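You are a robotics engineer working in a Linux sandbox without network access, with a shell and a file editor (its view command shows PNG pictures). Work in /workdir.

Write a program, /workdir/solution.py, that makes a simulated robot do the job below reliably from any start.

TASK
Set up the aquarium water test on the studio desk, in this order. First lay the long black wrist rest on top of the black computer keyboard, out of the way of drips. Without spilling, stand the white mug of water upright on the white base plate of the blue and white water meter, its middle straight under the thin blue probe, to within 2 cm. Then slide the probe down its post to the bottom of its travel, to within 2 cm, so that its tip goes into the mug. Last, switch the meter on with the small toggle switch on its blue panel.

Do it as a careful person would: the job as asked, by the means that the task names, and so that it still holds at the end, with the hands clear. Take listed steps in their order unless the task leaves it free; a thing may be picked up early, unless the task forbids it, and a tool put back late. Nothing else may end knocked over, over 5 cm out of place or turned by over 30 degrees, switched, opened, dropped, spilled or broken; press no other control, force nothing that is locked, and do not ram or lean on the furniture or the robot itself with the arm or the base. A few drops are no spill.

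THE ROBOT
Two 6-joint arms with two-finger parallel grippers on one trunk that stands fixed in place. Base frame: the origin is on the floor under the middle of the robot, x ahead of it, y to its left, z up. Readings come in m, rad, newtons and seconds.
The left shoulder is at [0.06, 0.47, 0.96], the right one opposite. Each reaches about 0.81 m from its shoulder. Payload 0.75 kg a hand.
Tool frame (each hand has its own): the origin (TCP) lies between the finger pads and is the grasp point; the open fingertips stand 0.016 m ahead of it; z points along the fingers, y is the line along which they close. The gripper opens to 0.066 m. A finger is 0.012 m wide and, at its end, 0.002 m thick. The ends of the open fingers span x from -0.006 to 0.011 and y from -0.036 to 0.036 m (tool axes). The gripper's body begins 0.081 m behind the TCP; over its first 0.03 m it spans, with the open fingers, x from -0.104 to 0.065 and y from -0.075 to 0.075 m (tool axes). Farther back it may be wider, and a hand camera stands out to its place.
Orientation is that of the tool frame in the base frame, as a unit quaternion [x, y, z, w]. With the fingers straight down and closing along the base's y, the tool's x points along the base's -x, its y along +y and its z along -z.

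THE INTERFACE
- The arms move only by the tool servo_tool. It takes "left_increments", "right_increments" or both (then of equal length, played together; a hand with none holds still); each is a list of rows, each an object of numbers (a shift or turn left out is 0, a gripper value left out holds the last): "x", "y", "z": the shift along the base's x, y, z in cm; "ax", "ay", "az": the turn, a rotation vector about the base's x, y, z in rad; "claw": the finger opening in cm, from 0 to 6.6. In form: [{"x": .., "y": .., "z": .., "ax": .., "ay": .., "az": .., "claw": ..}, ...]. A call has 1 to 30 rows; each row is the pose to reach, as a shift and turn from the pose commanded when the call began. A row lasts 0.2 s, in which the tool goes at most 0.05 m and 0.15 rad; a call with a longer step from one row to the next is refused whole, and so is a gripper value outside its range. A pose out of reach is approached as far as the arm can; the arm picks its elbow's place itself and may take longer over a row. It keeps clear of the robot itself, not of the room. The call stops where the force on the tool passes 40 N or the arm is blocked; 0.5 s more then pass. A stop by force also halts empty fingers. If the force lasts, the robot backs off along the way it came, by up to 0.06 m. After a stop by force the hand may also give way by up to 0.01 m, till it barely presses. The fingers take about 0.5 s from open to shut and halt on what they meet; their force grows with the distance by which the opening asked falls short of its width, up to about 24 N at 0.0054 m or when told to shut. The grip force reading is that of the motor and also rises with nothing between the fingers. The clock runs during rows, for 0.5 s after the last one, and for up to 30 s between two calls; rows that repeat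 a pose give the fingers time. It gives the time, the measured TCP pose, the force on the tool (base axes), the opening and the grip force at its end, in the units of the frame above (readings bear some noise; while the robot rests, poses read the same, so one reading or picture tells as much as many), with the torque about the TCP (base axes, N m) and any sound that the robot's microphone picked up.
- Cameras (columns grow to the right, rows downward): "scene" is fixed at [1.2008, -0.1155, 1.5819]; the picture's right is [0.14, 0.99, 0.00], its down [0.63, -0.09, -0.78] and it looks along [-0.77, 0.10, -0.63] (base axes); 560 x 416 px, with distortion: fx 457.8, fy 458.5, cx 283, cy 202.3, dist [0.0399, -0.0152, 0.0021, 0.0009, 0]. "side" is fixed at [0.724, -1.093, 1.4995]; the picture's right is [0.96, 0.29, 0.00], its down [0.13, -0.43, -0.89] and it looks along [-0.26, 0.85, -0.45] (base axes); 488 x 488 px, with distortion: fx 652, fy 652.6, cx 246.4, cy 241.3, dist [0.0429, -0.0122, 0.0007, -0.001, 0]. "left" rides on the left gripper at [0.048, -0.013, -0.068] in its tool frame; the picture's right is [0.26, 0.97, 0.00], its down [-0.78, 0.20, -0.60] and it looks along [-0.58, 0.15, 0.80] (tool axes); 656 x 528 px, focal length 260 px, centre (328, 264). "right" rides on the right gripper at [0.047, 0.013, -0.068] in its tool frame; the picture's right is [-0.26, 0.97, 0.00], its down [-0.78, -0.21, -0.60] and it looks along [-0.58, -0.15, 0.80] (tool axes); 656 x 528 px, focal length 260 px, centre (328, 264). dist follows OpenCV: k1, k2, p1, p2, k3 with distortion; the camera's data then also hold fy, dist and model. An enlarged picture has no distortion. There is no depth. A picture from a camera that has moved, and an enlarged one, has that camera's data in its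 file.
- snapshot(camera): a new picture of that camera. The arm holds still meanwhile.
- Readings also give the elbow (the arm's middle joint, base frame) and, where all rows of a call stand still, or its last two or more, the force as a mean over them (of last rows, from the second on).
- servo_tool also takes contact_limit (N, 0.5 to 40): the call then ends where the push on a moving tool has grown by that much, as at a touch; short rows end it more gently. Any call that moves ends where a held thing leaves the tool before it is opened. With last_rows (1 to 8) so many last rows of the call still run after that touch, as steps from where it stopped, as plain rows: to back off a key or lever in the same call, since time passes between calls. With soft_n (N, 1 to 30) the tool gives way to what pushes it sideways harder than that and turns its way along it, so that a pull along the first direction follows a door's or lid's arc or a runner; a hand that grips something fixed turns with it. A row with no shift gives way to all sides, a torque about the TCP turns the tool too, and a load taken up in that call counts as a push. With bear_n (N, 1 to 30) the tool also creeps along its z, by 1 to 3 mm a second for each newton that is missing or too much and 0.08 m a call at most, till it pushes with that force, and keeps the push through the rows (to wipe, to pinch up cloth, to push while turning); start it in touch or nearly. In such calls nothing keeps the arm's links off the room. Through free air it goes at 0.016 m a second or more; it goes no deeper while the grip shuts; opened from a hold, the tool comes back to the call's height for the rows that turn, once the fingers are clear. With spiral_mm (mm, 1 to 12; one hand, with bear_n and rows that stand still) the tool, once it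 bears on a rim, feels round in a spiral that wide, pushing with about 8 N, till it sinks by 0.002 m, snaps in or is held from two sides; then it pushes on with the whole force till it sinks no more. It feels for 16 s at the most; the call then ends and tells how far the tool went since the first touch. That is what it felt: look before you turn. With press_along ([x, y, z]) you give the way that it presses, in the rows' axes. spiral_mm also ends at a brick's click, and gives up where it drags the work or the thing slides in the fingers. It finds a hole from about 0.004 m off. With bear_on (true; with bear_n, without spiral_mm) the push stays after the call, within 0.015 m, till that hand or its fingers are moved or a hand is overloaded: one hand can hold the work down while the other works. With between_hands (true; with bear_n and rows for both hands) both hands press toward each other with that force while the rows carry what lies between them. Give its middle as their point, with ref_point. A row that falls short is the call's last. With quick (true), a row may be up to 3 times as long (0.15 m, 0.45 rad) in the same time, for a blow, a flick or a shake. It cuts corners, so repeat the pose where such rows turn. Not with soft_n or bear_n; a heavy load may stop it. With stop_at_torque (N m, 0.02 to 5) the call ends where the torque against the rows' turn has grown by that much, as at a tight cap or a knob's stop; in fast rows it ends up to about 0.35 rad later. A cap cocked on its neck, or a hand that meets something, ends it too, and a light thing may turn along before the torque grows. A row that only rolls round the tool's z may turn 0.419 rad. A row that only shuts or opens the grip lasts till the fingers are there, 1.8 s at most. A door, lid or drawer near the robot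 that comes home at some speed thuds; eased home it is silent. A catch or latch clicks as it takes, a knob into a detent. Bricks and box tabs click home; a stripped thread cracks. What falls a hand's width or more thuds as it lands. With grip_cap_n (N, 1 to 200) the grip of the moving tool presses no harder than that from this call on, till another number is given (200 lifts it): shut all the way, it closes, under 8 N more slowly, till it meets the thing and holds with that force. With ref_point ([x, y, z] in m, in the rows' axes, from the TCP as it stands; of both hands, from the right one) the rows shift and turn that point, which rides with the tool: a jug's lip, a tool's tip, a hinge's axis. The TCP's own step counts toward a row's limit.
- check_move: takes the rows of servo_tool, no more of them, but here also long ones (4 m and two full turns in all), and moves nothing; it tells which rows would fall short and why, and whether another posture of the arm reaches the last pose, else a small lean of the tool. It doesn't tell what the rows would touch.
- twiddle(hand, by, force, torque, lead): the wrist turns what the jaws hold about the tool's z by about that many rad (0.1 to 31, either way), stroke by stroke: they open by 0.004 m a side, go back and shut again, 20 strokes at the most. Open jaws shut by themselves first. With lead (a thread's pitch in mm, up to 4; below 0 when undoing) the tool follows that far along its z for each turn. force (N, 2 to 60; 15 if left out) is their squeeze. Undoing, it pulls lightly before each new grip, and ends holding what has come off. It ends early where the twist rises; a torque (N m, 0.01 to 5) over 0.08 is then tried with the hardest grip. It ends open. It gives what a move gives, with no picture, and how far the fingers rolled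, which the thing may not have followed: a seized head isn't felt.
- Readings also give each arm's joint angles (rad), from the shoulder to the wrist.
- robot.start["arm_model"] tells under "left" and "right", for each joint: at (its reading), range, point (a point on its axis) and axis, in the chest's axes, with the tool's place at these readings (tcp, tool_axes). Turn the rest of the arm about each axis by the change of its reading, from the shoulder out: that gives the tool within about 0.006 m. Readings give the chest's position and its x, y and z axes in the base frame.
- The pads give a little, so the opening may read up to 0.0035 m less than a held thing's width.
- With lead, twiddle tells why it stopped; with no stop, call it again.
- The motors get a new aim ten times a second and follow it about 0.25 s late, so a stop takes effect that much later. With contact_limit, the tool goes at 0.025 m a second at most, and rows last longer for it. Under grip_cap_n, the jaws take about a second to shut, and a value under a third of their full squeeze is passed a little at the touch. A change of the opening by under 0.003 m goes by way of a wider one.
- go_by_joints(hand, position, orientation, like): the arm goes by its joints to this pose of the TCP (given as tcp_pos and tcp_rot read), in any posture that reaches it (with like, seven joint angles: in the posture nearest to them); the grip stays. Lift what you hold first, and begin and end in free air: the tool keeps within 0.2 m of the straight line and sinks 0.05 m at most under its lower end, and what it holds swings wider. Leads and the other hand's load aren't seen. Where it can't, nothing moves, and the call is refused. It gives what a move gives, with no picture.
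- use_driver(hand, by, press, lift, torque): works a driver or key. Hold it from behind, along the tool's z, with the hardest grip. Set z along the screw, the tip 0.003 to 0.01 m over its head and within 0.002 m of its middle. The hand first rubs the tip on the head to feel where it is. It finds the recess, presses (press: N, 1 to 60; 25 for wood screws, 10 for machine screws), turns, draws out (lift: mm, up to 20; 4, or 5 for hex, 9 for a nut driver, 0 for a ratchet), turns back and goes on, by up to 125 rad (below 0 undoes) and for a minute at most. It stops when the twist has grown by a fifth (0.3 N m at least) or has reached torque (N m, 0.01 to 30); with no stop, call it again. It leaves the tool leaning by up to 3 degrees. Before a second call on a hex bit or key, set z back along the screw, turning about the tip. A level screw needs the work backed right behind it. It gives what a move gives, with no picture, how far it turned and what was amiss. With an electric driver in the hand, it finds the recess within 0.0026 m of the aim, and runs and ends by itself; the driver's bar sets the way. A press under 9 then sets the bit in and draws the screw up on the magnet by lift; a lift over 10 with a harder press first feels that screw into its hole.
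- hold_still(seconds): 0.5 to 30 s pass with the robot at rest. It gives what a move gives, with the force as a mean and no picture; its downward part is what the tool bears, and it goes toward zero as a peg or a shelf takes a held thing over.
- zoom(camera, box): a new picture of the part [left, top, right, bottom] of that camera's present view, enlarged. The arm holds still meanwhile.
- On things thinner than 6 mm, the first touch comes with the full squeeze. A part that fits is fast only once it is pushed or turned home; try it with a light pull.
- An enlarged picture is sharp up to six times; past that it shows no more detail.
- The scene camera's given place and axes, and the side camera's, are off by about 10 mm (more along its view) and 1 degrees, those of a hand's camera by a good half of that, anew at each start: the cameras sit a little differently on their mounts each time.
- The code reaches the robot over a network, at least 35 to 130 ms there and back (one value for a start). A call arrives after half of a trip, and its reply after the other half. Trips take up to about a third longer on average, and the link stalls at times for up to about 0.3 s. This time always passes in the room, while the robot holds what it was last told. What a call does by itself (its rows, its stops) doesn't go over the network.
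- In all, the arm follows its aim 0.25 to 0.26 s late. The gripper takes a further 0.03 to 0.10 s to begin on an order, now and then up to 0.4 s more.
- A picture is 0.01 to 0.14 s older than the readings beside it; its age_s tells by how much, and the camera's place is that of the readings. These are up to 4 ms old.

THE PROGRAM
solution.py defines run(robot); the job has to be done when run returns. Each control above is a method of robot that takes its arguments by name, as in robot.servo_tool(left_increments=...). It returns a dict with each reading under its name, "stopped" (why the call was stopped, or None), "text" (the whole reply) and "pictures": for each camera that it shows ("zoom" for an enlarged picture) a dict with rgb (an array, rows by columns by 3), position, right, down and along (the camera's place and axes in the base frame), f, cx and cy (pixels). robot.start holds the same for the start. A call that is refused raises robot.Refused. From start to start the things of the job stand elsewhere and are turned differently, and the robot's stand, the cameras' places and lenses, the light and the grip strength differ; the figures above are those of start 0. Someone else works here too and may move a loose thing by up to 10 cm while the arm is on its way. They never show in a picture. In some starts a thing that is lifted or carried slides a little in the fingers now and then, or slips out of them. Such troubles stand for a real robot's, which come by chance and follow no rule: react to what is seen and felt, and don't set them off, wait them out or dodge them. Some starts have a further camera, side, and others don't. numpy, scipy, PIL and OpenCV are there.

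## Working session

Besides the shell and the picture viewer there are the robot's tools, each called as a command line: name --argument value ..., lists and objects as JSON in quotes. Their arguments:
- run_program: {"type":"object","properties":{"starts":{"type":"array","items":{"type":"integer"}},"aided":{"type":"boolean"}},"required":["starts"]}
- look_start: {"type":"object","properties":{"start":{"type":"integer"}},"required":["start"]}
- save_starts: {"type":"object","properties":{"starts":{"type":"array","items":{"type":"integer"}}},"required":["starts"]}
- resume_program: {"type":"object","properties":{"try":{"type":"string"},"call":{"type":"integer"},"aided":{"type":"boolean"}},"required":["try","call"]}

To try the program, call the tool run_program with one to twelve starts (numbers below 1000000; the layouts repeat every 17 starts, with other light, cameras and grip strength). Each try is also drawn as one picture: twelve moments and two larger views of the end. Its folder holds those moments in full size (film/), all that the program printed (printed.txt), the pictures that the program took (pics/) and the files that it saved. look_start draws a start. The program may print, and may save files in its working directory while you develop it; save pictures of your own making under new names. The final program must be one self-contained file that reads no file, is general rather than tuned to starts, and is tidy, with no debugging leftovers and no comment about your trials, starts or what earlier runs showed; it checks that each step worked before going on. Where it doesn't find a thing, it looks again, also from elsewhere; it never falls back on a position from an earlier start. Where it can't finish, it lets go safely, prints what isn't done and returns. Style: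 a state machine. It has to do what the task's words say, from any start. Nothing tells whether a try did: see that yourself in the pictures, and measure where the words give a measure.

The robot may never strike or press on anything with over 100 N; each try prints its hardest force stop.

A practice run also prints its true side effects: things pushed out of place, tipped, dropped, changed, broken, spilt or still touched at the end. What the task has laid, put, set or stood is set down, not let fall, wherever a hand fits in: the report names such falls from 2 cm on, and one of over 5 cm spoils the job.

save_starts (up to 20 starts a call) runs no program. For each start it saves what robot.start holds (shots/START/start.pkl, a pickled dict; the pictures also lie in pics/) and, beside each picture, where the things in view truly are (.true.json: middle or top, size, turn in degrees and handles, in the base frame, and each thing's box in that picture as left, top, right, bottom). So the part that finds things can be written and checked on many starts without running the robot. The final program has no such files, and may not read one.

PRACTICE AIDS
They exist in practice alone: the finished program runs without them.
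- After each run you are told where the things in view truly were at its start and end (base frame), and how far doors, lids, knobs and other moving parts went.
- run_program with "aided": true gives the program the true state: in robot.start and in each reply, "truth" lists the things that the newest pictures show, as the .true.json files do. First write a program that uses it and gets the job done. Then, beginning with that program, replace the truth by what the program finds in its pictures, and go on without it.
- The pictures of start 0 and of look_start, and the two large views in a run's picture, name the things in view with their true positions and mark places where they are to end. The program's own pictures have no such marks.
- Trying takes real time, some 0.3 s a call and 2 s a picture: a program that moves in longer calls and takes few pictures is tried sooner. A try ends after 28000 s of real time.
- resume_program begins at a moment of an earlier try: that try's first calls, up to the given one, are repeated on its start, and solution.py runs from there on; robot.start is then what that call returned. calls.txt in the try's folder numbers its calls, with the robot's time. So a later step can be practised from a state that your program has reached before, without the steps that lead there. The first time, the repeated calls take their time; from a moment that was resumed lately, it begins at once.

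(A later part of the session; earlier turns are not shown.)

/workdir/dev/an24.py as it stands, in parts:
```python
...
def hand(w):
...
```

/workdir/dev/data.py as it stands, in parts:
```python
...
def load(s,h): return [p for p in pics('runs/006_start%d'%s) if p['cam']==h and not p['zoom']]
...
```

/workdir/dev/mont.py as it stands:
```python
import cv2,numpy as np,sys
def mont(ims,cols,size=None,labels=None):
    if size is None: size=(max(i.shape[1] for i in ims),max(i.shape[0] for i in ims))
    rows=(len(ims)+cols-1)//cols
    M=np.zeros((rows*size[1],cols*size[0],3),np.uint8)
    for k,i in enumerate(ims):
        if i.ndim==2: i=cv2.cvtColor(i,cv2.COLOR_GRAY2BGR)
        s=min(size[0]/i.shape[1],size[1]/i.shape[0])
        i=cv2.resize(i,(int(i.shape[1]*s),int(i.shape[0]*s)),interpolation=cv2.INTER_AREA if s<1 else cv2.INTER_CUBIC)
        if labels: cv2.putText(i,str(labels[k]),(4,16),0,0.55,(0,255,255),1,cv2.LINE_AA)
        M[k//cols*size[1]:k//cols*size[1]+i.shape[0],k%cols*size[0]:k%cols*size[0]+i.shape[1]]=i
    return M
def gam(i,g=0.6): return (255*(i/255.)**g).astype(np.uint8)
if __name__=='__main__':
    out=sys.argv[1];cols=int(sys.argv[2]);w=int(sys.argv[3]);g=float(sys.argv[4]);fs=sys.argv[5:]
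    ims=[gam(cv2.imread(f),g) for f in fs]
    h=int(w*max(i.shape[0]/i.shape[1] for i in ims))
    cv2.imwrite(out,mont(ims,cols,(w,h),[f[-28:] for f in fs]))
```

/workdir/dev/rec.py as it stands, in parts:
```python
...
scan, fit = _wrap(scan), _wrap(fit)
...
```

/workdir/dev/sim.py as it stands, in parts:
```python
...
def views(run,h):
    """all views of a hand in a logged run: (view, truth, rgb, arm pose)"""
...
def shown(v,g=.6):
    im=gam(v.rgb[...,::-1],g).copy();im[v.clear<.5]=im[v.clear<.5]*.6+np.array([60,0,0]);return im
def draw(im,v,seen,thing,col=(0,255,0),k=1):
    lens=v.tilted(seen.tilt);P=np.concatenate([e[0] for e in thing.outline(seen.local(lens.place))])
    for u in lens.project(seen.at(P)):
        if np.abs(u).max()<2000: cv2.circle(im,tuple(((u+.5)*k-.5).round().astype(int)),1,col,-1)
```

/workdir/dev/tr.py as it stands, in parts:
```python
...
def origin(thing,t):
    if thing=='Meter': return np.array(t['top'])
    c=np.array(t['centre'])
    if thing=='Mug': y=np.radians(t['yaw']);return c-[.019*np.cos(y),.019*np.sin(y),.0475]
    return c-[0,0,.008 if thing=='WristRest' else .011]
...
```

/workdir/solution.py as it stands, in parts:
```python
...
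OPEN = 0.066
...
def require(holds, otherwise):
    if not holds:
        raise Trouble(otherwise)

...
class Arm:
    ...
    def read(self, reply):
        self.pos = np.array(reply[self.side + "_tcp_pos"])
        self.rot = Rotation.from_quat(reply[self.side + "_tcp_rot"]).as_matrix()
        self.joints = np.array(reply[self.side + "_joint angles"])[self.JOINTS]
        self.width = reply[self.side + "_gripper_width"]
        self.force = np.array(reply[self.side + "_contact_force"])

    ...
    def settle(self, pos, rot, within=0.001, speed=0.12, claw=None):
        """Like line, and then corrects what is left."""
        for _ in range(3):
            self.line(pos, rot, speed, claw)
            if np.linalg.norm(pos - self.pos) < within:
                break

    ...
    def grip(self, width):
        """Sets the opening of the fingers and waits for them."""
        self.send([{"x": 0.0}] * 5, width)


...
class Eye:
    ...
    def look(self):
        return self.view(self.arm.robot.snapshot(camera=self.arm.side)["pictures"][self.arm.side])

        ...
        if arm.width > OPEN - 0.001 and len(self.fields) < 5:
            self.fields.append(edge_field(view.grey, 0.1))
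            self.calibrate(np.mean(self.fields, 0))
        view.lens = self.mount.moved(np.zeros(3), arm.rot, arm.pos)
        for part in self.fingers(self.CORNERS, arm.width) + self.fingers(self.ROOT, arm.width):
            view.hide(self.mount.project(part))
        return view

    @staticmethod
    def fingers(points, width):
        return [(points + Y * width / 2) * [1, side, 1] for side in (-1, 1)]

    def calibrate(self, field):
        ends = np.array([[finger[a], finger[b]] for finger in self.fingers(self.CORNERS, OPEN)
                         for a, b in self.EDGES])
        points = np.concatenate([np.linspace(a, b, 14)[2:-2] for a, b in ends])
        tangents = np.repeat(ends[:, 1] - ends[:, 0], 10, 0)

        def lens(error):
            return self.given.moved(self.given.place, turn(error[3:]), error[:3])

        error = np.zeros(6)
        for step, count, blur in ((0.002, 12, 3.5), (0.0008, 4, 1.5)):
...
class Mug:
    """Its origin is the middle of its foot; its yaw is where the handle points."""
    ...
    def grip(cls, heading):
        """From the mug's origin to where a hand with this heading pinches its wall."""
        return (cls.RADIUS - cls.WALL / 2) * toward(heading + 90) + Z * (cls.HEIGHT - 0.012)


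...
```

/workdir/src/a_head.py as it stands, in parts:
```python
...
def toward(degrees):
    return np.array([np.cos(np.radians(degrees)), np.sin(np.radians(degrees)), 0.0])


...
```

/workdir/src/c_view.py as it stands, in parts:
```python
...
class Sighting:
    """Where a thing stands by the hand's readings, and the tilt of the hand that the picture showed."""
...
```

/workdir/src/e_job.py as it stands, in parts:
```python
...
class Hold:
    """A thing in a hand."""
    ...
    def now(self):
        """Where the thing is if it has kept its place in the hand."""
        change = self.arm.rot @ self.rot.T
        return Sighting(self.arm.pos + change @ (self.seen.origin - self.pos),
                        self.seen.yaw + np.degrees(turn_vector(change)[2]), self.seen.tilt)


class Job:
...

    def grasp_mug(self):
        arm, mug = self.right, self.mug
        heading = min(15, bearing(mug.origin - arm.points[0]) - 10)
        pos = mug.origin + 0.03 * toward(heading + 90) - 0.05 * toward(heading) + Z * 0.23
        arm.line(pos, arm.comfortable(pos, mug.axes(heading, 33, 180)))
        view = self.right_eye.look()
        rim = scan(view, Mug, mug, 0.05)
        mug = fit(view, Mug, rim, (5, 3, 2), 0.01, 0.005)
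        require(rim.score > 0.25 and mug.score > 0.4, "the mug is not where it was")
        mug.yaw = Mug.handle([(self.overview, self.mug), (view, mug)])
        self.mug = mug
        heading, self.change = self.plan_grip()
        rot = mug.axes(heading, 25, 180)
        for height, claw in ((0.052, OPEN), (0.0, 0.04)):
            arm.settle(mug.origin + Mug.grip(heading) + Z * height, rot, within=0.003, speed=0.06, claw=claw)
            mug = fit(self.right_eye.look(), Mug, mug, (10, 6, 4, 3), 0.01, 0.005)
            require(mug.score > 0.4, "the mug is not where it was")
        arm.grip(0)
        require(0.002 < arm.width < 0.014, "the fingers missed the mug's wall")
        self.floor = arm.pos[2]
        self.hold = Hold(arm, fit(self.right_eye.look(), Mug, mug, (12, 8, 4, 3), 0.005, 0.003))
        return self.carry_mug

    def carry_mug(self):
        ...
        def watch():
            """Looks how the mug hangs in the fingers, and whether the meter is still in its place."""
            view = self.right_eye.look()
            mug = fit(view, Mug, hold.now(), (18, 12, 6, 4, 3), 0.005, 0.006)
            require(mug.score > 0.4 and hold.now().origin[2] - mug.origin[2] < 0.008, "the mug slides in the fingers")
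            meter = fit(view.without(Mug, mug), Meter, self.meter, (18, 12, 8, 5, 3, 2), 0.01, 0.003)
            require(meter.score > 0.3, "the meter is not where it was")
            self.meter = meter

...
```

View /workdir/runs/009_start8/film.png

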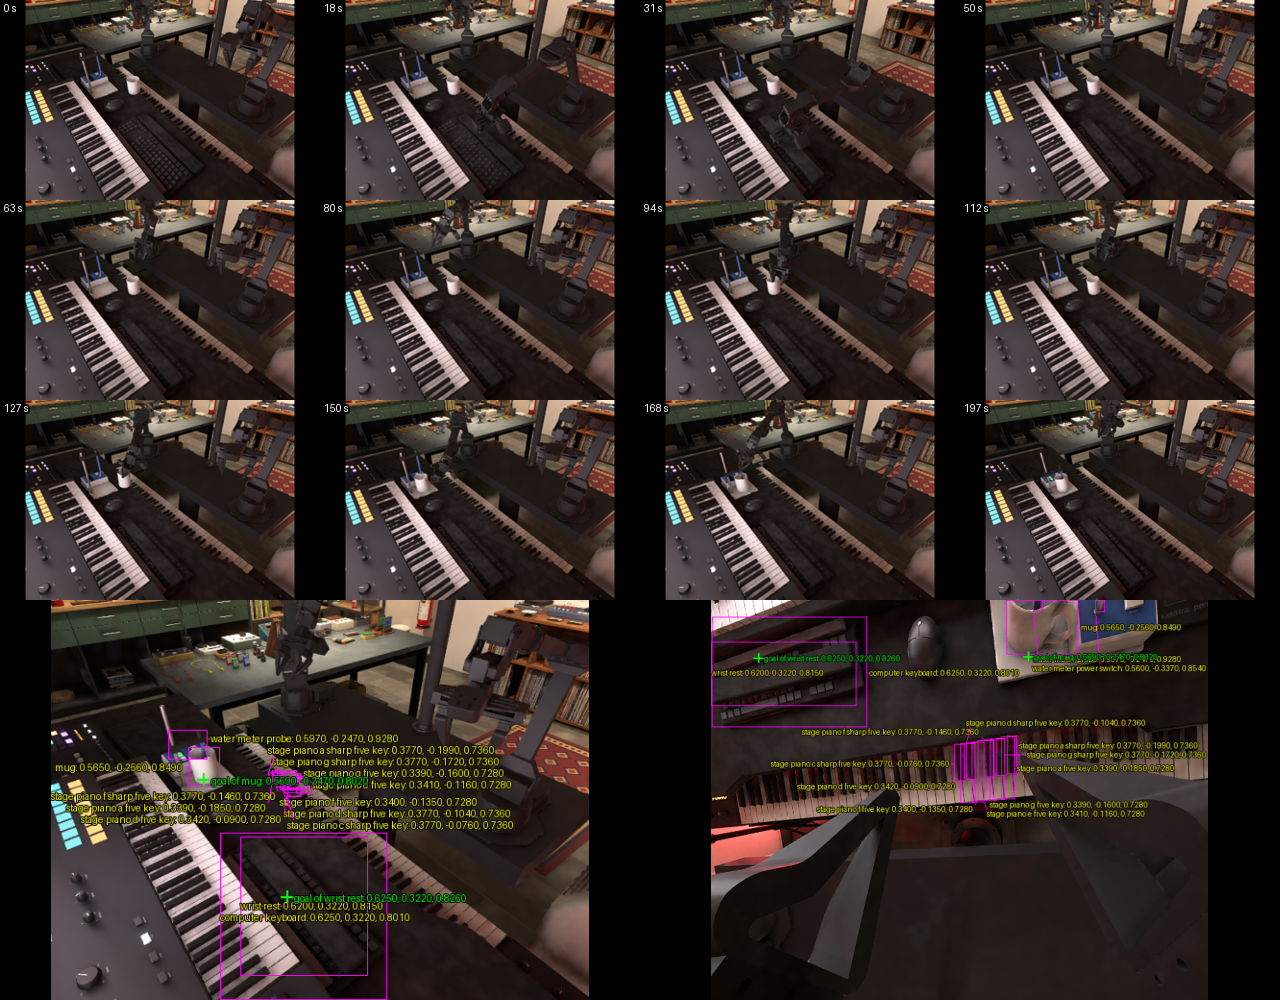

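```bash
cd /workdir; cat >> dev/sim.py <<'E'
def trace(run):
    """the scans and fits of a run: (state, call, kind, thing, guess, args, result)"""
    out=[];st=c=None
    for e in pickle.load(open(run+'/trace.pkl','rb')):
        if e[0]=='call': c=e[1]
        elif e[0]=='state': st=e[1]
        else: out.append((st,c,e[0],e[1],Sighting(**e[2]),e[3],Sighting(**e[4])))
    return out
def true_origin(thing,T):
    t=T[{'WristRest':'wrist rest','Keyboard':'computer keyboard','Mug':'mug','Meter':'water meter sample stand'}[thing]]
    if thing=='Meter': return np.array(t['top'])
    c=np.array(t['centre'])
    if thing=='Mug': return c-.019*toward(t['yaw'])-Z*.0475
    return c-[0,0,.008 if thing=='WristRest' else .011]
E
cat > dev/an30.py <<'E'
from sim import *
run='runs/009_start8';V={v.call:v for v in views(run,'right')};ims=[]
for st,c,k,th,g,a,r in trace(run):
    if th=='Mug' and k=='fit' and st in('grasp_mug','carry_mug'):
        v=V[c];T=true_origin(th,v.truth);o='%d h%.3f guess %s was %.2f'%(c,v.hand[2]-T[2]-.095,(1e3*(g.origin-T)).round(),r.score)
        for reaches,hs in(((10,6,4,3),.02),((24,16,10,6,4,3),.005),((24,16,10,6,4,3),.02)):
            m=fit(v,Mug,g,reaches,.01,hs);o+=' | %.2f %s %s'%(m.score,(1e3*(m.origin-T)).round(),np.degrees(m.tilt[:2]).round(1))
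        print(o)
        if c in(40,42,58,73,75,77):
            im=shown(v,.8);draw(im,v,g,Mug,(0,0,255));draw(im,v,m,Mug);ims.append(im[40:440,200:656])
cv2.imwrite('dev/m1.png',mont(ims,3,(640,560)))
E
python3 dev/an30.py
```

```text
38 h0.143 guess [ 8.  3. 13.] was 0.73 | 0.75 [10.  3.  9.] [4.9 0.5] | 0.73 [ 9.  3. 12.] [4.9 0.5] | 0.75 [10.  3.  9.] [4.9 0.6]
40 h0.050 guess [10.  3. 12.] was 0.79 | 0.85 [7. 2. 5.] [4.8 1.1] | 0.81 [7. 2. 7.] [4.6 0.9] | 0.87 [7. 2. 5.] [4.7 1.1]
42 h-0.002 guess [ 8.  2. 10.] was 0.16 | 0.82 [6. 2. 1.] [5.3 1.8] | 0.11 [7. 4. 9.] [4.5 0.6] | 0.87 [6. 2. 1.] [5.3 1.8]
54 h0.128 guess [14.  4. -0.] was 0.84 | 0.84 [12.  4. 10.] [ 5.2 -0.7] | 0.84 [11.  4.  9.] [ 5.1 -0.5] | 0.84 [12.  4. 10.] [ 5.1 -0.7]
56 h0.048 guess [11.  4.  9.] was 0.81 | 0.89 [8. 2. 3.] [5.3 0.5] | 0.79 [8. 2. 8.] [4.9 0.2] | 0.89 [8. 2. 3.] [5.3 0.5]
58 h-0.005 guess [8. 2. 8.] was 0.05 | 0.61 [6. 2. 1.] [4.7 0.8] | 0.74 [6. 2. 2.] [4.9 1.7] | 0.82 [6. 2. 1.] [5.4 1.1]
70 h0.133 guess [12.  6.  2.] was 0.81 | 0.80 [ 9.  6. 10.] [5.4 0.4] | 0.80 [ 9.  6. 10.] [5.4 0.5] | 0.80 [ 9.  6. 10.] [5.4 0.4]
73 h0.049 guess [ 9.  7. 10.] was 0.91 | 0.89 [8. 2. 4.] [5.5 1.5] | 0.85 [8. 2. 6.] [5.2 1.2] | 0.89 [8. 2. 4.] [5.5 1.5]
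75 h-0.003 guess [8. 3. 8.] was 0.84 | 0.91 [7. 2. 1.] [5.3 2.4] | 0.33 [8. 1. 8.] [5.7 1.5] | 0.93 [7. 2. 1.] [5.6 2.3]
77 h-0.004 guess [0. 2. 2.] was 0.28 | 0.50 [ 4. -1. -4.] [5.7 2.2] | 0.87 [6. 3. 1.] [5.5 2.4] | 0.87 [6. 3. 1.] [5.5 2.4]
80 h0.001 guess [4. 1. 7.] was 0.88 | 0.88 [ 5. -1.  4.] [5.9 2.9] | 0.88 [ 5. -1.  4.] [5.9 3. ] | 0.88 [ 5. -1.  4.] [5.9 2.9]
82 h0.000 guess [0. 2. 6.] was 0.65 | 0.18 [1. 4. 7.] [5.6 2.5] | 0.65 [ 3. -1.  4.] [5.4 2.7] | 0.65 [ 3. -1.  4.] [5.4 2.7]
```

View /workdir/dev/m1.png

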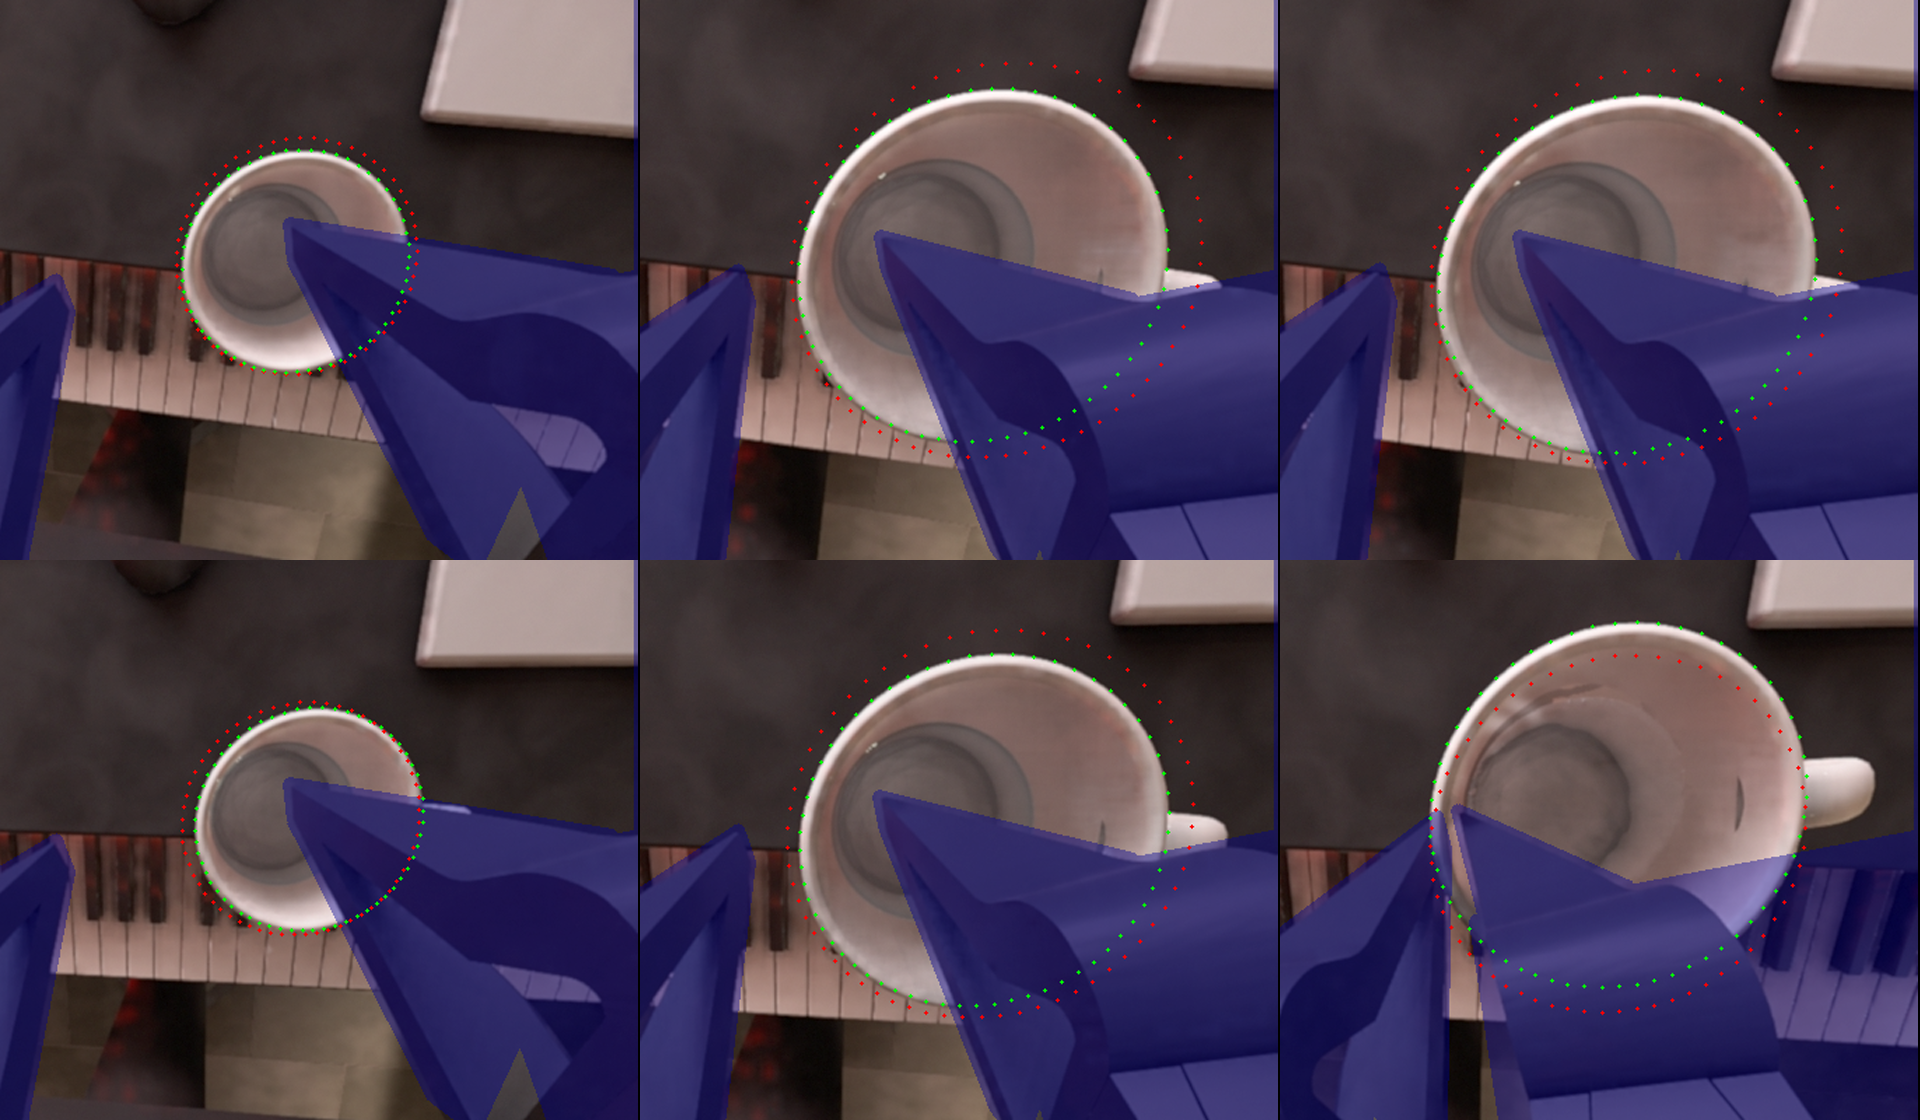

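```bash
cd /workdir; python3 - <<'E'
p='src/e_job.py';s=open(p).read()
a=s.index('        for height, claw in ((0.052');b=s.index('        return self.carry_mug')
s=s[:a]+'''        for height, claw in ((0.052, OPEN), (0.0, 0.04)):
            arm.settle(mug.origin + Mug.grip(heading) + Z * height, rot, within=0.004, speed=0.06, claw=claw)
            mug = self.see_rim(self.right_eye.look(), mug)
        arm.settle(mug.origin + Mug.grip(heading), rot, within=0.002, speed=0.04, claw=0.016)
        arm.grip(0)
        require(0.002 < arm.width < 0.014, "the fingers missed the mug's wall")
        self.floor = arm.pos[2]
        self.hold = Hold(arm, self.see_rim(self.right_eye.look(), mug))
'''+s[b:]
s=s.replace('''    def grasp_mug(self):''','''    @staticmethod
    def see_rim(view, guess):
        mug = fit(view, Mug, guess, (28, 18, 10, 6, 4, 3), 0.005, 0.02)
        require(mug.score > 0.4, "the mug is not where it was")
        return mug

    def grasp_mug(self):''')
s=s.replace('''            mug = fit(view, Mug, hold.now(), (18, 12, 6, 4, 3), 0.005, 0.006)
            require(mug.score > 0.4 and hold.now().origin[2] - mug.origin[2] < 0.008, "the mug slides in the fingers")
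''','''            mug = self.see_rim(view, hold.now())
            require(hold.now().origin[2] - mug.origin[2] < 0.008, "the mug slides in the fingers")
''')
open(p,'w').write(s)
E
cat src/*.py dev/rec.py > solution.py; python3 -c "import solution"
```

```text
(no output)
```

run_program --starts '[6,3,16,11]' --aided true

```text
start 6: the program ran to its end; ended at 194 s after 119 calls; force stops 0; side effects: none; picture: runs/010_start6/film.png
truly, at the start (base frame, m): wrist rest middle [0.356, 0.399, 0.798], turned 95.0 degrees; computer keyboard middle [0.536, 0.406, 0.801], turned 87.0 degrees; mug middle [0.395, -0.159, 0.837], turned -90.0 degrees; water meter sample stand top [0.52, -0.246, 0.802], turned -90.0 degrees; water meter probe middle [0.548, -0.246, 1.03], slid to 0.0011 (shut 0.0, open 0.103); water meter power switch middle [0.499, -0.336, 0.854], turned to -0.0 degrees (shut 0.0, open 50.0); water meter read button middle [0.505, -0.383, 0.845], slid to -0.0 (shut 0.0, open 0.002); stage piano a sharp one key middle [0.327, 0.462, 0.736], turned to -0.0 degrees (shut 0.0, open 3.0); stage piano g sharp one key middle [0.327, 0.488, 0.736], turned to -0.0 degrees (shut 0.0, open 3.0); stage piano f sharp one key middle [0.327, 0.515, 0.736], turned to -0.0 degrees (shut 0.0, open 3.0); stage piano c sharp two key middle [0.327, 0.42, 0.736], turned to -0.0 degrees (shut 0.0, open 3.0); stage piano a sharp five key middle [0.327, -0.199, 0.736], turned to -0.0 degrees (shut 0.0, open 3.0); stage piano g sharp five key middle [0.327, -0.173, 0.736], turned to -0.0 degrees (shut 0.0, open 3.0); stage piano c sharp six key middle [0.327, -0.241, 0.736], turned to -0.0 degrees (shut 0.0, open 3.0); stage piano a one key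 middle [0.29, 0.476, 0.728], turned to -0.0 degrees (shut 0.0, open 3.0); stage piano d sharp two key middle [0.327, 0.392, 0.736], turned to -0.0 degrees (shut 0.0, open 3.0)
truly, at the end (base frame, m): wrist rest middle [0.529, 0.409, 0.814], turned 88.0 degrees; computer keyboard middle [0.536, 0.406, 0.801], turned 87.0 degrees; mug middle [0.513, -0.247, 0.849], turned -135.0 degrees; water meter sample stand top [0.52, -0.246, 0.802], turned -90.0 degrees; water meter probe middle [0.548, -0.246, 0.928], slid to 0.103 (shut 0.0, open 0.103); water meter power switch middle [0.511, -0.336, 0.854], turned to 50.0 degrees (shut 0.0, open 50.0); stage piano f sharp five key middle [0.327, -0.146, 0.736], turned to -0.0 degrees (shut 0.0, open 3.0); stage piano g sharp five key middle [0.327, -0.173, 0.736], turned to -0.0 degrees (shut 0.0, open 3.0); stage piano d sharp five key middle [0.327, -0.104, 0.736], turned to -0.0 degrees (shut 0.0, open 3.0); stage piano a sharp five key middle [0.327, -0.199, 0.736], turned to -0.0 degrees (shut 0.0, open 3.0); stage piano c sharp five key middle [0.327, -0.076, 0.736], turned to -0.0 degrees (shut 0.0, open 3.0); stage piano g five key middle [0.289, -0.16, 0.728], turned to -0.0 degrees (shut 0.0, open 3.0); stage piano f five key middle [0.29, -0.135, 0.728], turned to -0.0 degrees (shut 0.0, open 3.0); stage piano e five key middle [0.291, -0.116, 0.728], turned to -0.0 degrees (shut 0.0, open 3.0); stage piano a five key middle [0.289, -0.185, 0.728], turned to -0.0 degrees (shut 0.0, open 3.0); stage piano c sharp six key middle [0.327, -0.241, 0.736], turned to -0.0 degrees (shut 0.0, open 3.0)
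truly, parts that move: water meter probe slides from 0 (shut) to 103 (open) mm: 1.1 at the start, 0.7 to 103 on the way, 103 at the end; water meter power switch turns from 0 (shut) to 50 (open) degrees: -0 at the start, -0 to 50 on the way, 50 at the end; water meter read button slides from 0 (shut) to 2 (open) mm: -0 at the start, -0 to -0 on the way, -0 at the end; stage piano a sharp one key turns from 0 (shut) to 3 (open) degrees: -0 at the start, -0 to -0 on the way, -0 at the end; stage piano g sharp one key turns from 0 (shut) to 3 (open) degrees: -0 at the start, -0 to -0 on the way, -0 at the end; stage piano f sharp one key turns from 0 (shut) to 3 (open) degrees: -0 at the start, -0 to -0 on the way, -0 at the end; stage piano c sharp two key turns from 0 (shut) to 3 (open) degrees: -0 at the start, -0 to -0 on the way, -0 at the end; stage piano a sharp five key turns from 0 (shut) to 3 (open) degrees: -0 at the start, -0 to -0 on the way, -0 at the end
slide_mug: the right hand cannot reach [ 0.503 -0.158  0.94 ]
slide_mug: the right hand cannot reach [ 0.505 -0.158  0.942]
   [112] None heard: click
The job is done.

start 3: the program ran to its end; ended at 152 s after 93 calls; force stops 0; side effects: none; picture: runs/010_start3/film.png
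truly, at the start (base frame, m): wrist rest middle [0.427, 0.393, 0.798], turned 96.0 degrees; computer keyboard middle [0.575, 0.372, 0.801], turned -89.0 degrees; mug middle [0.381, -0.006, 0.837], turned -90.0 degrees; water meter sample stand top [0.52, -0.196, 0.802], turned -90.0 degrees; water meter probe middle [0.548, -0.196, 1.03], slid to 0.0011 (shut 0.0, open 0.103); water meter power switch middle [0.499, -0.286, 0.854], turned to -0.0 degrees (shut 0.0, open 50.0); computer keyboard space bar key middle [0.519, 0.446, 0.806], slid to -0.0 (shut 0.0, open 0.002); stage piano c sharp two key middle [0.327, 0.47, 0.736], turned to -0.0 degrees (shut 0.0, open 3.0); stage piano d sharp two key middle [0.327, 0.442, 0.736], turned to -0.0 degrees (shut 0.0, open 3.0); stage piano a sharp one key middle [0.327, 0.512, 0.736], turned to -0.0 degrees (shut 0.0, open 3.0); stage piano g sharp one key middle [0.327, 0.538, 0.736], turned to -0.0 degrees (shut 0.0, open 3.0); stage piano f sharp two key middle [0.327, 0.399, 0.736], turned to -0.0 degrees (shut 0.0, open 3.0); stage piano c two key middle [0.291, 0.481, 0.728], turned to -0.0 degrees (shut 0.0, open 3.0); stage piano d two key middle [0.292, 0.456, 0.728], turned to -0.0 degrees (shut 0.0, open 3.0); stage piano b one key middle [0.29, 0.5, 0.728], turned to -0.0 degrees (shut 0.0, open 3.0); stage piano g sharp five key middle [0.327, -0.123, 0.736], turned to -0.0 degrees (shut 0.0, open 3.0)
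truly, at the end (base frame, m): wrist rest middle [0.56, 0.333, 0.814], turned 82.0 degrees; computer keyboard middle [0.575, 0.372, 0.801], turned -89.0 degrees; mug middle [0.512, -0.201, 0.849], turned -129.0 degrees; water meter sample stand top [0.517, -0.198, 0.802], turned -89.0 degrees; water meter probe middle [0.545, -0.198, 0.928], slid to 0.103 (shut 0.0, open 0.103); water meter power switch middle [0.509, -0.288, 0.854], turned to 50.0 degrees (shut 0.0, open 50.0); stage piano a sharp five key middle [0.327, -0.149, 0.736], turned to -0.0 degrees (shut 0.0, open 3.0); stage piano g sharp five key middle [0.327, -0.123, 0.736], turned to -0.0 degrees (shut 0.0, open 3.0); water meter read button middle [0.504, -0.335, 0.845], slid to -0.0 (shut 0.0, open 0.002); stage piano c sharp six key middle [0.327, -0.191, 0.736], turned to -0.0 degrees (shut 0.0, open 3.0); stage piano f sharp five key middle [0.327, -0.096, 0.736], turned to -0.0 degrees (shut 0.0, open 3.0); computer keyboard space bar key middle [0.519, 0.446, 0.806], slid to -0.0 (shut 0.0, open 0.002); stage piano d sharp six key middle [0.327, -0.219, 0.736], turned to -0.0 degrees (shut 0.0, open 3.0); stage piano a five key middle [0.289, -0.135, 0.728], turned to -0.0 degrees (shut 0.0, open 3.0); stage piano b five key middle [0.29, -0.16, 0.728], turned to -0.0 degrees (shut 0.0, open 3.0); stage piano c six key middle [0.291, -0.179, 0.728], turned to -0.0 degrees (shut 0.0, open 3.0)
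truly, parts that move: water meter probe slides from 0 (shut) to 103 (open) mm: 1.1 at the start, 1.1 to 103 on the way, 103 at the end; water meter power switch turns from 0 (shut) to 50 (open) degrees: -0 at the start, -0 to 50 on the way, 50 at the end; computer keyboard space bar key slides from 0 (shut) to 2 (open) mm: -0 at the start, -0 to -0 on the way, -0 at the end; stage piano c sharp two key turns from 0 (shut) to 3 (open) degrees: -0 at the start, -0 to -0 on the way, -0 at the end; stage piano d sharp two key turns from 0 (shut) to 3 (open) degrees: -0 at the start, -0 to -0 on the way, -0 at the end; stage piano a sharp one key turns from 0 (shut) to 3 (open) degrees: -0 at the start, -0 to -0 on the way, -0 at the end; stage piano g sharp one key turns from 0 (shut) to 3 (open) degrees: -0 at the start, -0 to -0 on the way, -0 at the end; stage piano f sharp two key turns from 0 (shut) to 3 (open) degrees: -0 at the start, -0 to -0 on the way, -0 at the end
   [86] None heard: click
The job is done.

start 16: the program ran to its end; ended at 153 s after 95 calls; force stops 0; side effects: none; picture: runs/010_start16/film.png
truly, at the start (base frame, m): wrist rest middle [0.385, 0.423, 0.798], turned -107.0 degrees; computer keyboard middle [0.575, 0.322, 0.801], turned -89.0 degrees; mug middle [0.381, -0.026, 0.837], turned -90.0 degrees; water meter sample stand top [0.52, -0.246, 0.802], turned -90.0 degrees; water meter probe middle [0.548, -0.246, 1.03], slid to 0.0011 (shut 0.0, open 0.103); water meter power switch middle [0.5, -0.336, 0.854], turned to -0.0 degrees (shut 0.0, open 50.0); computer keyboard space bar key middle [0.519, 0.396, 0.806], slid to -0.0 (shut 0.0, open 0.002); stage piano a sharp one key middle [0.327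, 0.462, 0.736], turned to -0.0 degrees (shut 0.0, open 3.0); stage piano g sharp one key middle [0.327, 0.488, 0.736], turned to -0.0 degrees (shut 0.0, open 3.0); computer keyboard z key middle [0.539, 0.504, 0.806], slid to -0.0 (shut 0.0, open 0.002); stage piano f sharp one key middle [0.327, 0.515, 0.736], turned to -0.0 degrees (shut 0.0, open 3.0); stage piano c sharp two key middle [0.327, 0.42, 0.736], turned to -0.0 degrees (shut 0.0, open 3.0); stage piano a one key middle [0.289, 0.476, 0.728], turned to -0.0 degrees (shut 0.0, open 3.0); stage piano d sharp two key middle [0.327, 0.392, 0.736], turned to -0.0 degrees (shut 0.0, open 3.0); stage piano b one key middle [0.29, 0.451, 0.728], turned to -0.0 degrees (shut 0.0, open 3.0); stage piano g one key middle [0.289, 0.501, 0.728], turned to -0.0 degrees (shut 0.0, open 3.0)
truly, at the end (base frame, m): wrist rest middle [0.571, 0.318, 0.814], turned -90.0 degrees; computer keyboard middle [0.575, 0.322, 0.801], turned -89.0 degrees; mug middle [0.509, -0.248, 0.849], turned -151.0 degrees; water meter sample stand top [0.518, -0.248, 0.802], turned -89.0 degrees; water meter probe middle [0.546, -0.247, 0.928], slid to 0.103 (shut 0.0, open 0.103); water meter power switch middle [0.51, -0.338, 0.854], turned to 50.0 degrees (shut 0.0, open 50.0); stage piano f sharp five key middle [0.327, -0.146, 0.736], turned to -0.0 degrees (shut 0.0, open 3.0); stage piano g sharp five key middle [0.327, -0.172, 0.736], turned to -0.0 degrees (shut 0.0, open 3.0); stage piano a sharp five key middle [0.327, -0.199, 0.736], turned to -0.0 degrees (shut 0.0, open 3.0); stage piano d sharp five key middle [0.327, -0.104, 0.736], turned to -0.0 degrees (shut 0.0, open 3.0); stage piano g five key middle [0.289, -0.16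, 0.728], turned to -0.0 degrees (shut 0.0, open 3.0); stage piano c sharp five key middle [0.327, -0.076, 0.736], turned to -0.0 degrees (shut 0.0, open 3.0); stage piano f five key middle [0.29, -0.135, 0.728], turned to -0.0 degrees (shut 0.0, open 3.0); stage piano a five key middle [0.289, -0.185, 0.728], turned to -0.0 degrees (shut 0.0, open 3.0); stage piano e five key middle [0.291, -0.116, 0.728], turned to -0.0 degrees (shut 0.0, open 3.0); stage piano c sharp six key middle [0.327, -0.241, 0.736], turned to -0.0 degrees (shut 0.0, open 3.0)
truly, parts that move: water meter probe slides from 0 (shut) to 103 (open) mm: 1.1 at the start, 1.1 to 103 on the way, 103 at the end; water meter power switch turns from 0 (shut) to 50 (open) degrees: -0 at the start, -0 to 50 on the way, 50 at the end; computer keyboard space bar key slides from 0 (shut) to 2 (open) mm: -0 at the start, -0 to -0 on the way, -0 at the end; stage piano a sharp one key turns from 0 (shut) to 3 (open) degrees: -0 at the start, -0 to -0 on the way, -0 at the end; stage piano g sharp one key turns from 0 (shut) to 3 (open) degrees: -0 at the start, -0 to -0 on the way, -0 at the end; computer keyboard z key slides from 0 (shut) to 2 (open) mm: -0 at the start, -0 to -0 on the way, -0 at the end; stage piano f sharp one key turns from 0 (shut) to 3 (open) degrees: -0 at the start, -0 to -0 on the way, -0 at the end; stage piano c sharp two key turns from 0 (shut) to 3 (open) degrees: -0 at the start, -0 to -0 on the way, -0 at the end
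   [21] None heard: click, click, click, click
   [88] None heard: click
The job is done.

start 11: the program ran to its end; ended at 150 s after 92 calls; force stops 0; side effects: none; picture: runs/010_start11/film.png
truly, at the start (base frame, m): wrist rest middle [0.465, 0.33, 0.798], turned -89.0 degrees; computer keyboard middle [0.575, 0.322, 0.801], turned -89.0 degrees; mug middle [0.381, -0.164, 0.837], turned -90.0 degrees; water meter sample stand top [0.52, -0.246, 0.802], turned -90.0 degrees; water meter probe middle [0.548, -0.246, 1.03], slid to 0.0011 (shut 0.0, open 0.103); water meter power switch middle [0.5, -0.336, 0.854], turned to -0.0 degrees (shut 0.0, open 50.0); computer keyboard space bar key middle [0.519, 0.396, 0.806], slid to -0.0 (shut 0.0, open 0.002); water meter read button middle [0.505, -0.383, 0.845], slid to -0.0 (shut 0.0, open 0.002); stage piano a sharp one key middle [0.327, 0.462, 0.736], turned to -0.0 degrees (shut 0.0, open 3.0); stage piano g sharp one key middle [0.327, 0.488, 0.736], turned to -0.0 degrees (shut 0.0, open 3.0); computer keyboard z key middle [0.539, 0.504, 0.806], slid to -0.0 (shut 0.0, open 0.002); stage piano f sharp one key middle [0.327, 0.515, 0.736], turned to -0.0 degrees (shut 0.0, open 3.0); stage piano c sharp two key middle [0.327, 0.42, 0.736], turned to -0.0 degrees (shut 0.0, open 3.0); stage piano a sharp five key middle [0.327, -0.199, 0.736], turned to -0.0 degrees (shut 0.0, open 3.0); stage piano g sharp five key middle [0.327, -0.172, 0.736], turned to -0.0 degrees (shut 0.0, open 3.0); stage piano c sharp six key middle [0.327, -0.241, 0.736], turned to -0.0 degrees (shut 0.0, open 3.0)
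truly, at the end (base frame, m): wrist rest middle [0.568, 0.317, 0.814], turned -89.0 degrees; computer keyboard middle [0.575, 0.322, 0.801], turned -89.0 degrees; mug middle [0.514, -0.254, 0.849], turned -137.0 degrees; water meter sample stand top [0.519, -0.247, 0.802], turned -90.0 degrees; water meter probe middle [0.547, -0.247, 0.928], slid to 0.103 (shut 0.0, open 0.103); water meter power switch middle [0.51, -0.337, 0.854], turned to 50.0 degrees (shut 0.0, open 50.0); stage piano f sharp five key middle [0.327, -0.146, 0.736], turned to -0.0 degrees (shut 0.0, open 3.0); stage piano g sharp five key middle [0.327, -0.172, 0.736], turned to -0.0 degrees (shut 0.0, open 3.0); stage piano a sharp five key middle [0.327, -0.199, 0.736], turned to -0.0 degrees (shut 0.0, open 3.0); stage piano d sharp five key middle [0.327, -0.104, 0.736], turned to -0.0 degrees (shut 0.0, open 3.0); stage piano g five key middle [0.289, -0.16, 0.728], turned to -0.0 degrees (shut 0.0, open 3.0); stage piano f five key middle [0.29, -0.135, 0.728], turned to -0.0 degrees (shut 0.0, open 3.0); stage piano a five key middle [0.289, -0.185, 0.728], turned to -0.0 degrees (shut 0.0, open 3.0); stage piano c sharp five key middle [0.327, -0.076, 0.736], turned to -0.0 degrees (shut 0.0, open 3.0); stage piano c sharp six key middle [0.327, -0.241, 0.736], turned to -0.0 degrees (shut 0.0, open 3.0); stage piano e five key middle [0.291, -0.116, 0.728], turned to -0.0 degrees (shut 0.0, open 3.0)
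truly, parts that move: water meter probe slides from 0 (shut) to 103 (open) mm: 1.1 at the start, 1.1 to 103 on the way, 103 at the end; water meter power switch turns from 0 (shut) to 50 (open) degrees: -0 at the start, -0 to 50 on the way, 50 at the end; computer keyboard space bar key slides from 0 (shut) to 2 (open) mm: -0 at the start, -0 to -0 on the way, -0 at the end; water meter read button slides from 0 (shut) to 2 (open) mm: -0 at the start, -0 to -0 on the way, -0 at the end; stage piano a sharp one key turns from 0 (shut) to 3 (open) degrees: -0 at the start, -0 to -0 on the way, -0 at the end; stage piano g sharp one key turns from 0 (shut) to 3 (open) degrees: -0 at the start, -0 to -0 on the way, -0 at the end; computer keyboard z key slides from 0 (shut) to 2 (open) mm: -0 at the start, -0 to -0 on the way, -0 at the end; stage piano f sharp one key turns from 0 (shut) to 3 (open) degrees: -0 at the start, -0 to -0 on the way, -0 at the end
   [85] None heard: click
The job is done.
```

```bash
cd /workdir; python3 dev/tr.py runs/010_start{6,3,16,11} | grep -v -E "^(check_probe|check_switch|finish|lower_probe)"
```

```text
== runs/010_start6 t= 194.3
find_rest: #2 sWr 0.35
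find_keyboard: #4 sWr 0.15 sKe 0.30(-5,24,0) #6 sWr 0.11 sKe 0.27(-6,9,0)
grasp_rest: #9 sWr 0.17 fWr 0.96/80(-5,12,-5) #13 fWr 0.99/81(-1,7,-3) #15 fWr 0.97/78(-1,4,-3) #18 fWr 0.96/73(-1,4,-3)
lay_rest: #22 sKe 0.17(0,-12,0) sKe 0.19(6,55,0)
check_rest: #27 sWr 0.26 fWr 0.86/94(-1,25,2) sKe 0.21(-1,-14,0)
find_meter: #31 sMe 0.35 fMe 0.91/170(-3,-2,1)
check_mug: #33 sMe 0.30 fMe 0.91/143(-7,0,-3) fMe 0.91/143(-7,0,-3) sMu 0.14 fMu 0.25/22(119,-177,10)
find_mug: #36 sMu 0.61 fMu 0.97/116(-7,3,1)
grasp_mug: #38 sMu 0.60 fMu 0.86/99(-6,1,1) #40 fMu 0.91/42(-4,1,2) #42 fMu 0.77/20(-3,0,0) #46 fMu 0.83/15(-3,0,1)
carry_mug: #49 fMu 0.88/15(-8,3,2) fMe 1.00/15(-7,-3,-3) #51 fMu 0.88/15(-6,2,3) fMe 1.00/18(-5,0,-3)
check_mug: #57 sMe 0.35 fMe 0.83/156(-6,1,-1) fMe 0.83/156(-6,1,-1) sMu 0.53 fMu 0.91/109(-4,2,2)
slide_mug:
check_mug: #65 sMe 0.28 fMe 0.82/129(-7,0,-2) fMe 0.83/131(-7,0,-2) sMu 0.51 fMu 0.87/104(-6,0,-1)
slide_mug:
recover:
find_meter: #70 sMe 0.35 fMe 0.94/180(4,0,4)
check_mug: #72 sMe 0.35 fMe 0.94/177(-5,1,0) fMe 0.95/179(-5,1,0) sMu 0.46 fMu 0.92/110(-4,0,0)
slide_mug:
recover:
find_meter: #76 sMe 0.17 fMe 0.37/33(-13,34,11) #78 sMe 0.33 fMe 0.90/159(-7,-2,-2)
check_mug: #80 sMe 0.28 fMe 0.83/125(-7,1,-3) fMe 0.83/125(-8,1,-3) sMu 0.50 fMu 0.85/102(-6,0,-1)
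slide_mug:
check_mug: #88 sMe 0.35 fMe 0.92/174(-5,1,-1) fMe 0.93/175(-5,1,-1) sMu 0.49 fMu 0.90/108(-4,1,0)
flip_switch: #106 sMe 0.24 fMe 0.76/65(2,0,3) fMe 0.31/33(-33,1,3) #108 sMe 0.01 fMe 0.76/41(2,-1,2) fMe 0.38/22(-15,0,3)
== runs/010_start3 t= 152.3
find_rest: #2 sWr 0.38
find_keyboard: #4 sWr 0.34 sKe 0.27(-22,-16,0) #6 sWr 0.21 sKe 0.23(-11,-26,0)
grasp_rest: #9 sWr 0.20 fWr 0.98/82(-3,0,0) #13 fWr 0.97/76(2,1,1) #17 fWr 1.00/79(2,3,1) #20 fWr 0.99/78(1,13,0)
lay_rest: #24 sKe 0.16(-12,-4,0) sKe 0.17(-18,73,0)
check_rest: #29 sWr 0.23 fWr 0.87/79(-1,3,3) sKe 0.21(-5,-2,0)
find_meter: #33 sMe 0.36 fMe 0.96/180(1,-6,-1)
check_mug: #35 sMe 0.33 fMe 0.91/146(0,-7,-1) fMe 0.91/146(0,-7,-1) sMu 0.14 fMu 0.22/20(141,-288,11)
find_mug: #38 sMu 0.62 fMu 0.98/104(4,-9,2)
grasp_mug: #40 sMu 0.62 fMu 0.88/98(5,-7,2) #42 fMu 0.83/38(3,-6,2) #44 fMu 0.86/37(3,-7,-1) #47 fMu 0.96/27(4,-6,0)
carry_mug: #50 fMu 0.82/23(0,-7,-1) fMe 1.00/22(0,-7,-1) #52 fMu 0.79/22(-1,-8,-2) fMe 1.00/20(-1,-5,-1)
check_mug: #59 sMe 0.36 fMe 0.90/171(2,-6,0) fMe 0.90/171(2,-6,0) sMu 0.57 fMu 0.85/102(2,-6,0)
slide_mug:
check_mug: #66 sMe 0.31 fMe 0.88/140(1,-7,-1) fMe 0.88/140(1,-6,-1) sMu 0.52 fMu 0.88/106(0,-6,0)
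flip_switch: #82 sMe 0.24 fMe 0.81/78(3,-5,0) fMe 0.34/36(-17,-5,-1) #84 sMe 0.07 fMe 0.72/44(2,-6,0) fMe 0.40/29(-15,-6,0)
== runs/010_start16 t= 152.6
find_rest: #2 sWr 0.40
find_keyboard: #4 sWr 0.24 sKe 0.27(-9,12,0) #6 sWr 0.35 sKe 0.23(-3,3,0)
grasp_rest: #9 sWr 0.25 fWr 0.99/87(-1,-2,-2) #11 fWr 1.00/84(1,1,-2) #13 fWr 0.99/79(1,4,-2) #16 fWr 0.92/69(2,6,-3)
lay_rest: #20 sKe 0.14(2,25,0) sKe 0.14(-6,95,0)
check_rest: #25 sWr 0.23 fWr 0.96/97(2,-3,1) sKe 0.18(6,-4,0)
find_meter: #29 sMe 0.30 fMe 0.94/181(1,6,6)
check_mug: #31 sMe 0.36 fMe 0.92/168(1,9,4) fMe 0.92/168(1,9,4) sMu 0.12 fMu 0.21/22(155,-304,17)
find_mug: #34 sMu 0.54 fMu 0.89/107(-4,5,10)
grasp_mug: #36 sMu 0.63 fMu 0.89/99(0,8,8) #38 fMu 0.89/41(0,6,5) #40 fMu 0.88/38(-1,5,2) #45 fMu 0.96/27(-1,5,2)
carry_mug: #48 fMu 0.89/25(0,5,3) fMe 1.00/28(3,10,4) #50 fMu 0.75/21(0,3,3) fMe 0.96/23(1,5,2)
check_mug: #56 sMe 0.35 fMe 0.91/169(2,5,6) fMe 0.91/169(2,5,6) sMu 0.56 fMu 0.83/100(0,4,6)
slide_mug:
check_mug: #64 sMe 0.36 fMe 0.87/152(1,9,4) fMe 0.87/153(1,9,4) sMu 0.52 fMu 0.94/113(0,9,5)
flip_switch: #82 sMe 0.21 fMe 0.83/95(-4,9,4) fMe 0.32/38(-25,8,3) #84 sMe 0.17 fMe 0.69/53(-6,10,3) fMe 0.33/30(-26,8,3)
== runs/010_start11 t= 149.5
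find_rest: #2 sWr 0.45
find_keyboard: #4 sWr 0.44 sKe 0.27(-12,13,0) #6 sWr 0.27 sKe 0.24(-6,-1,0)
grasp_rest: #8 sWr 0.27 fWr 1.00/84(-1,-2,1) #11 fWr 1.00/80(0,0,0) #13 fWr 1.00/78(0,2,-1) #16 fWr 1.00/63(-1,3,-1)
lay_rest: #20 sKe 0.10(-28,-9,0) sKe 0.12(-44,0,0)
check_rest: #25 sWr 0.24 fWr 0.99/97(-2,1,0) sKe 0.20(2,-11,0)
find_meter: #29 sMe 0.32 fMe 0.95/182(-1,3,7)
check_mug: #31 sMe 0.36 fMe 0.94/174(-4,8,4) fMe 0.94/174(-4,8,4) sMu 0.13 fMu 0.20/24(146,-167,19)
find_mug: #34 sMu 0.57 fMu 0.94/113(-7,8,7)
grasp_mug: #36 sMu 0.65 fMu 0.85/94(-8,10,6) #38 fMu 0.79/38(-6,9,5) #40 fMu 0.89/39(-6,9,3) #44 fMu 0.96/27(-7,10,2)
carry_mug: #47 fMu 0.82/23(-6,10,1) fMe 1.00/29(-5,8,4) #49 fMu 0.79/22(-4,8,3) fMe 0.91/29(-4,7,2)
check_mug: #55 sMe 0.35 fMe 0.90/168(-2,5,7) fMe 0.90/168(-1,5,7) sMu 0.56 fMu 0.87/104(-2,5,7)
slide_mug:
check_mug: #62 sMe 0.34 fMe 0.91/165(-5,8,4) fMe 0.90/163(-5,8,4) sMu 0.51 fMu 0.91/109(-4,8,5)
flip_switch: #79 sMe 0.29 fMe 0.83/101(-2,8,5) fMe 0.46/59(-11,8,5) #81 sMe 0.21 fMe 0.81/71(-3,9,4) fMe 0.30/31(-38,9,4)
```

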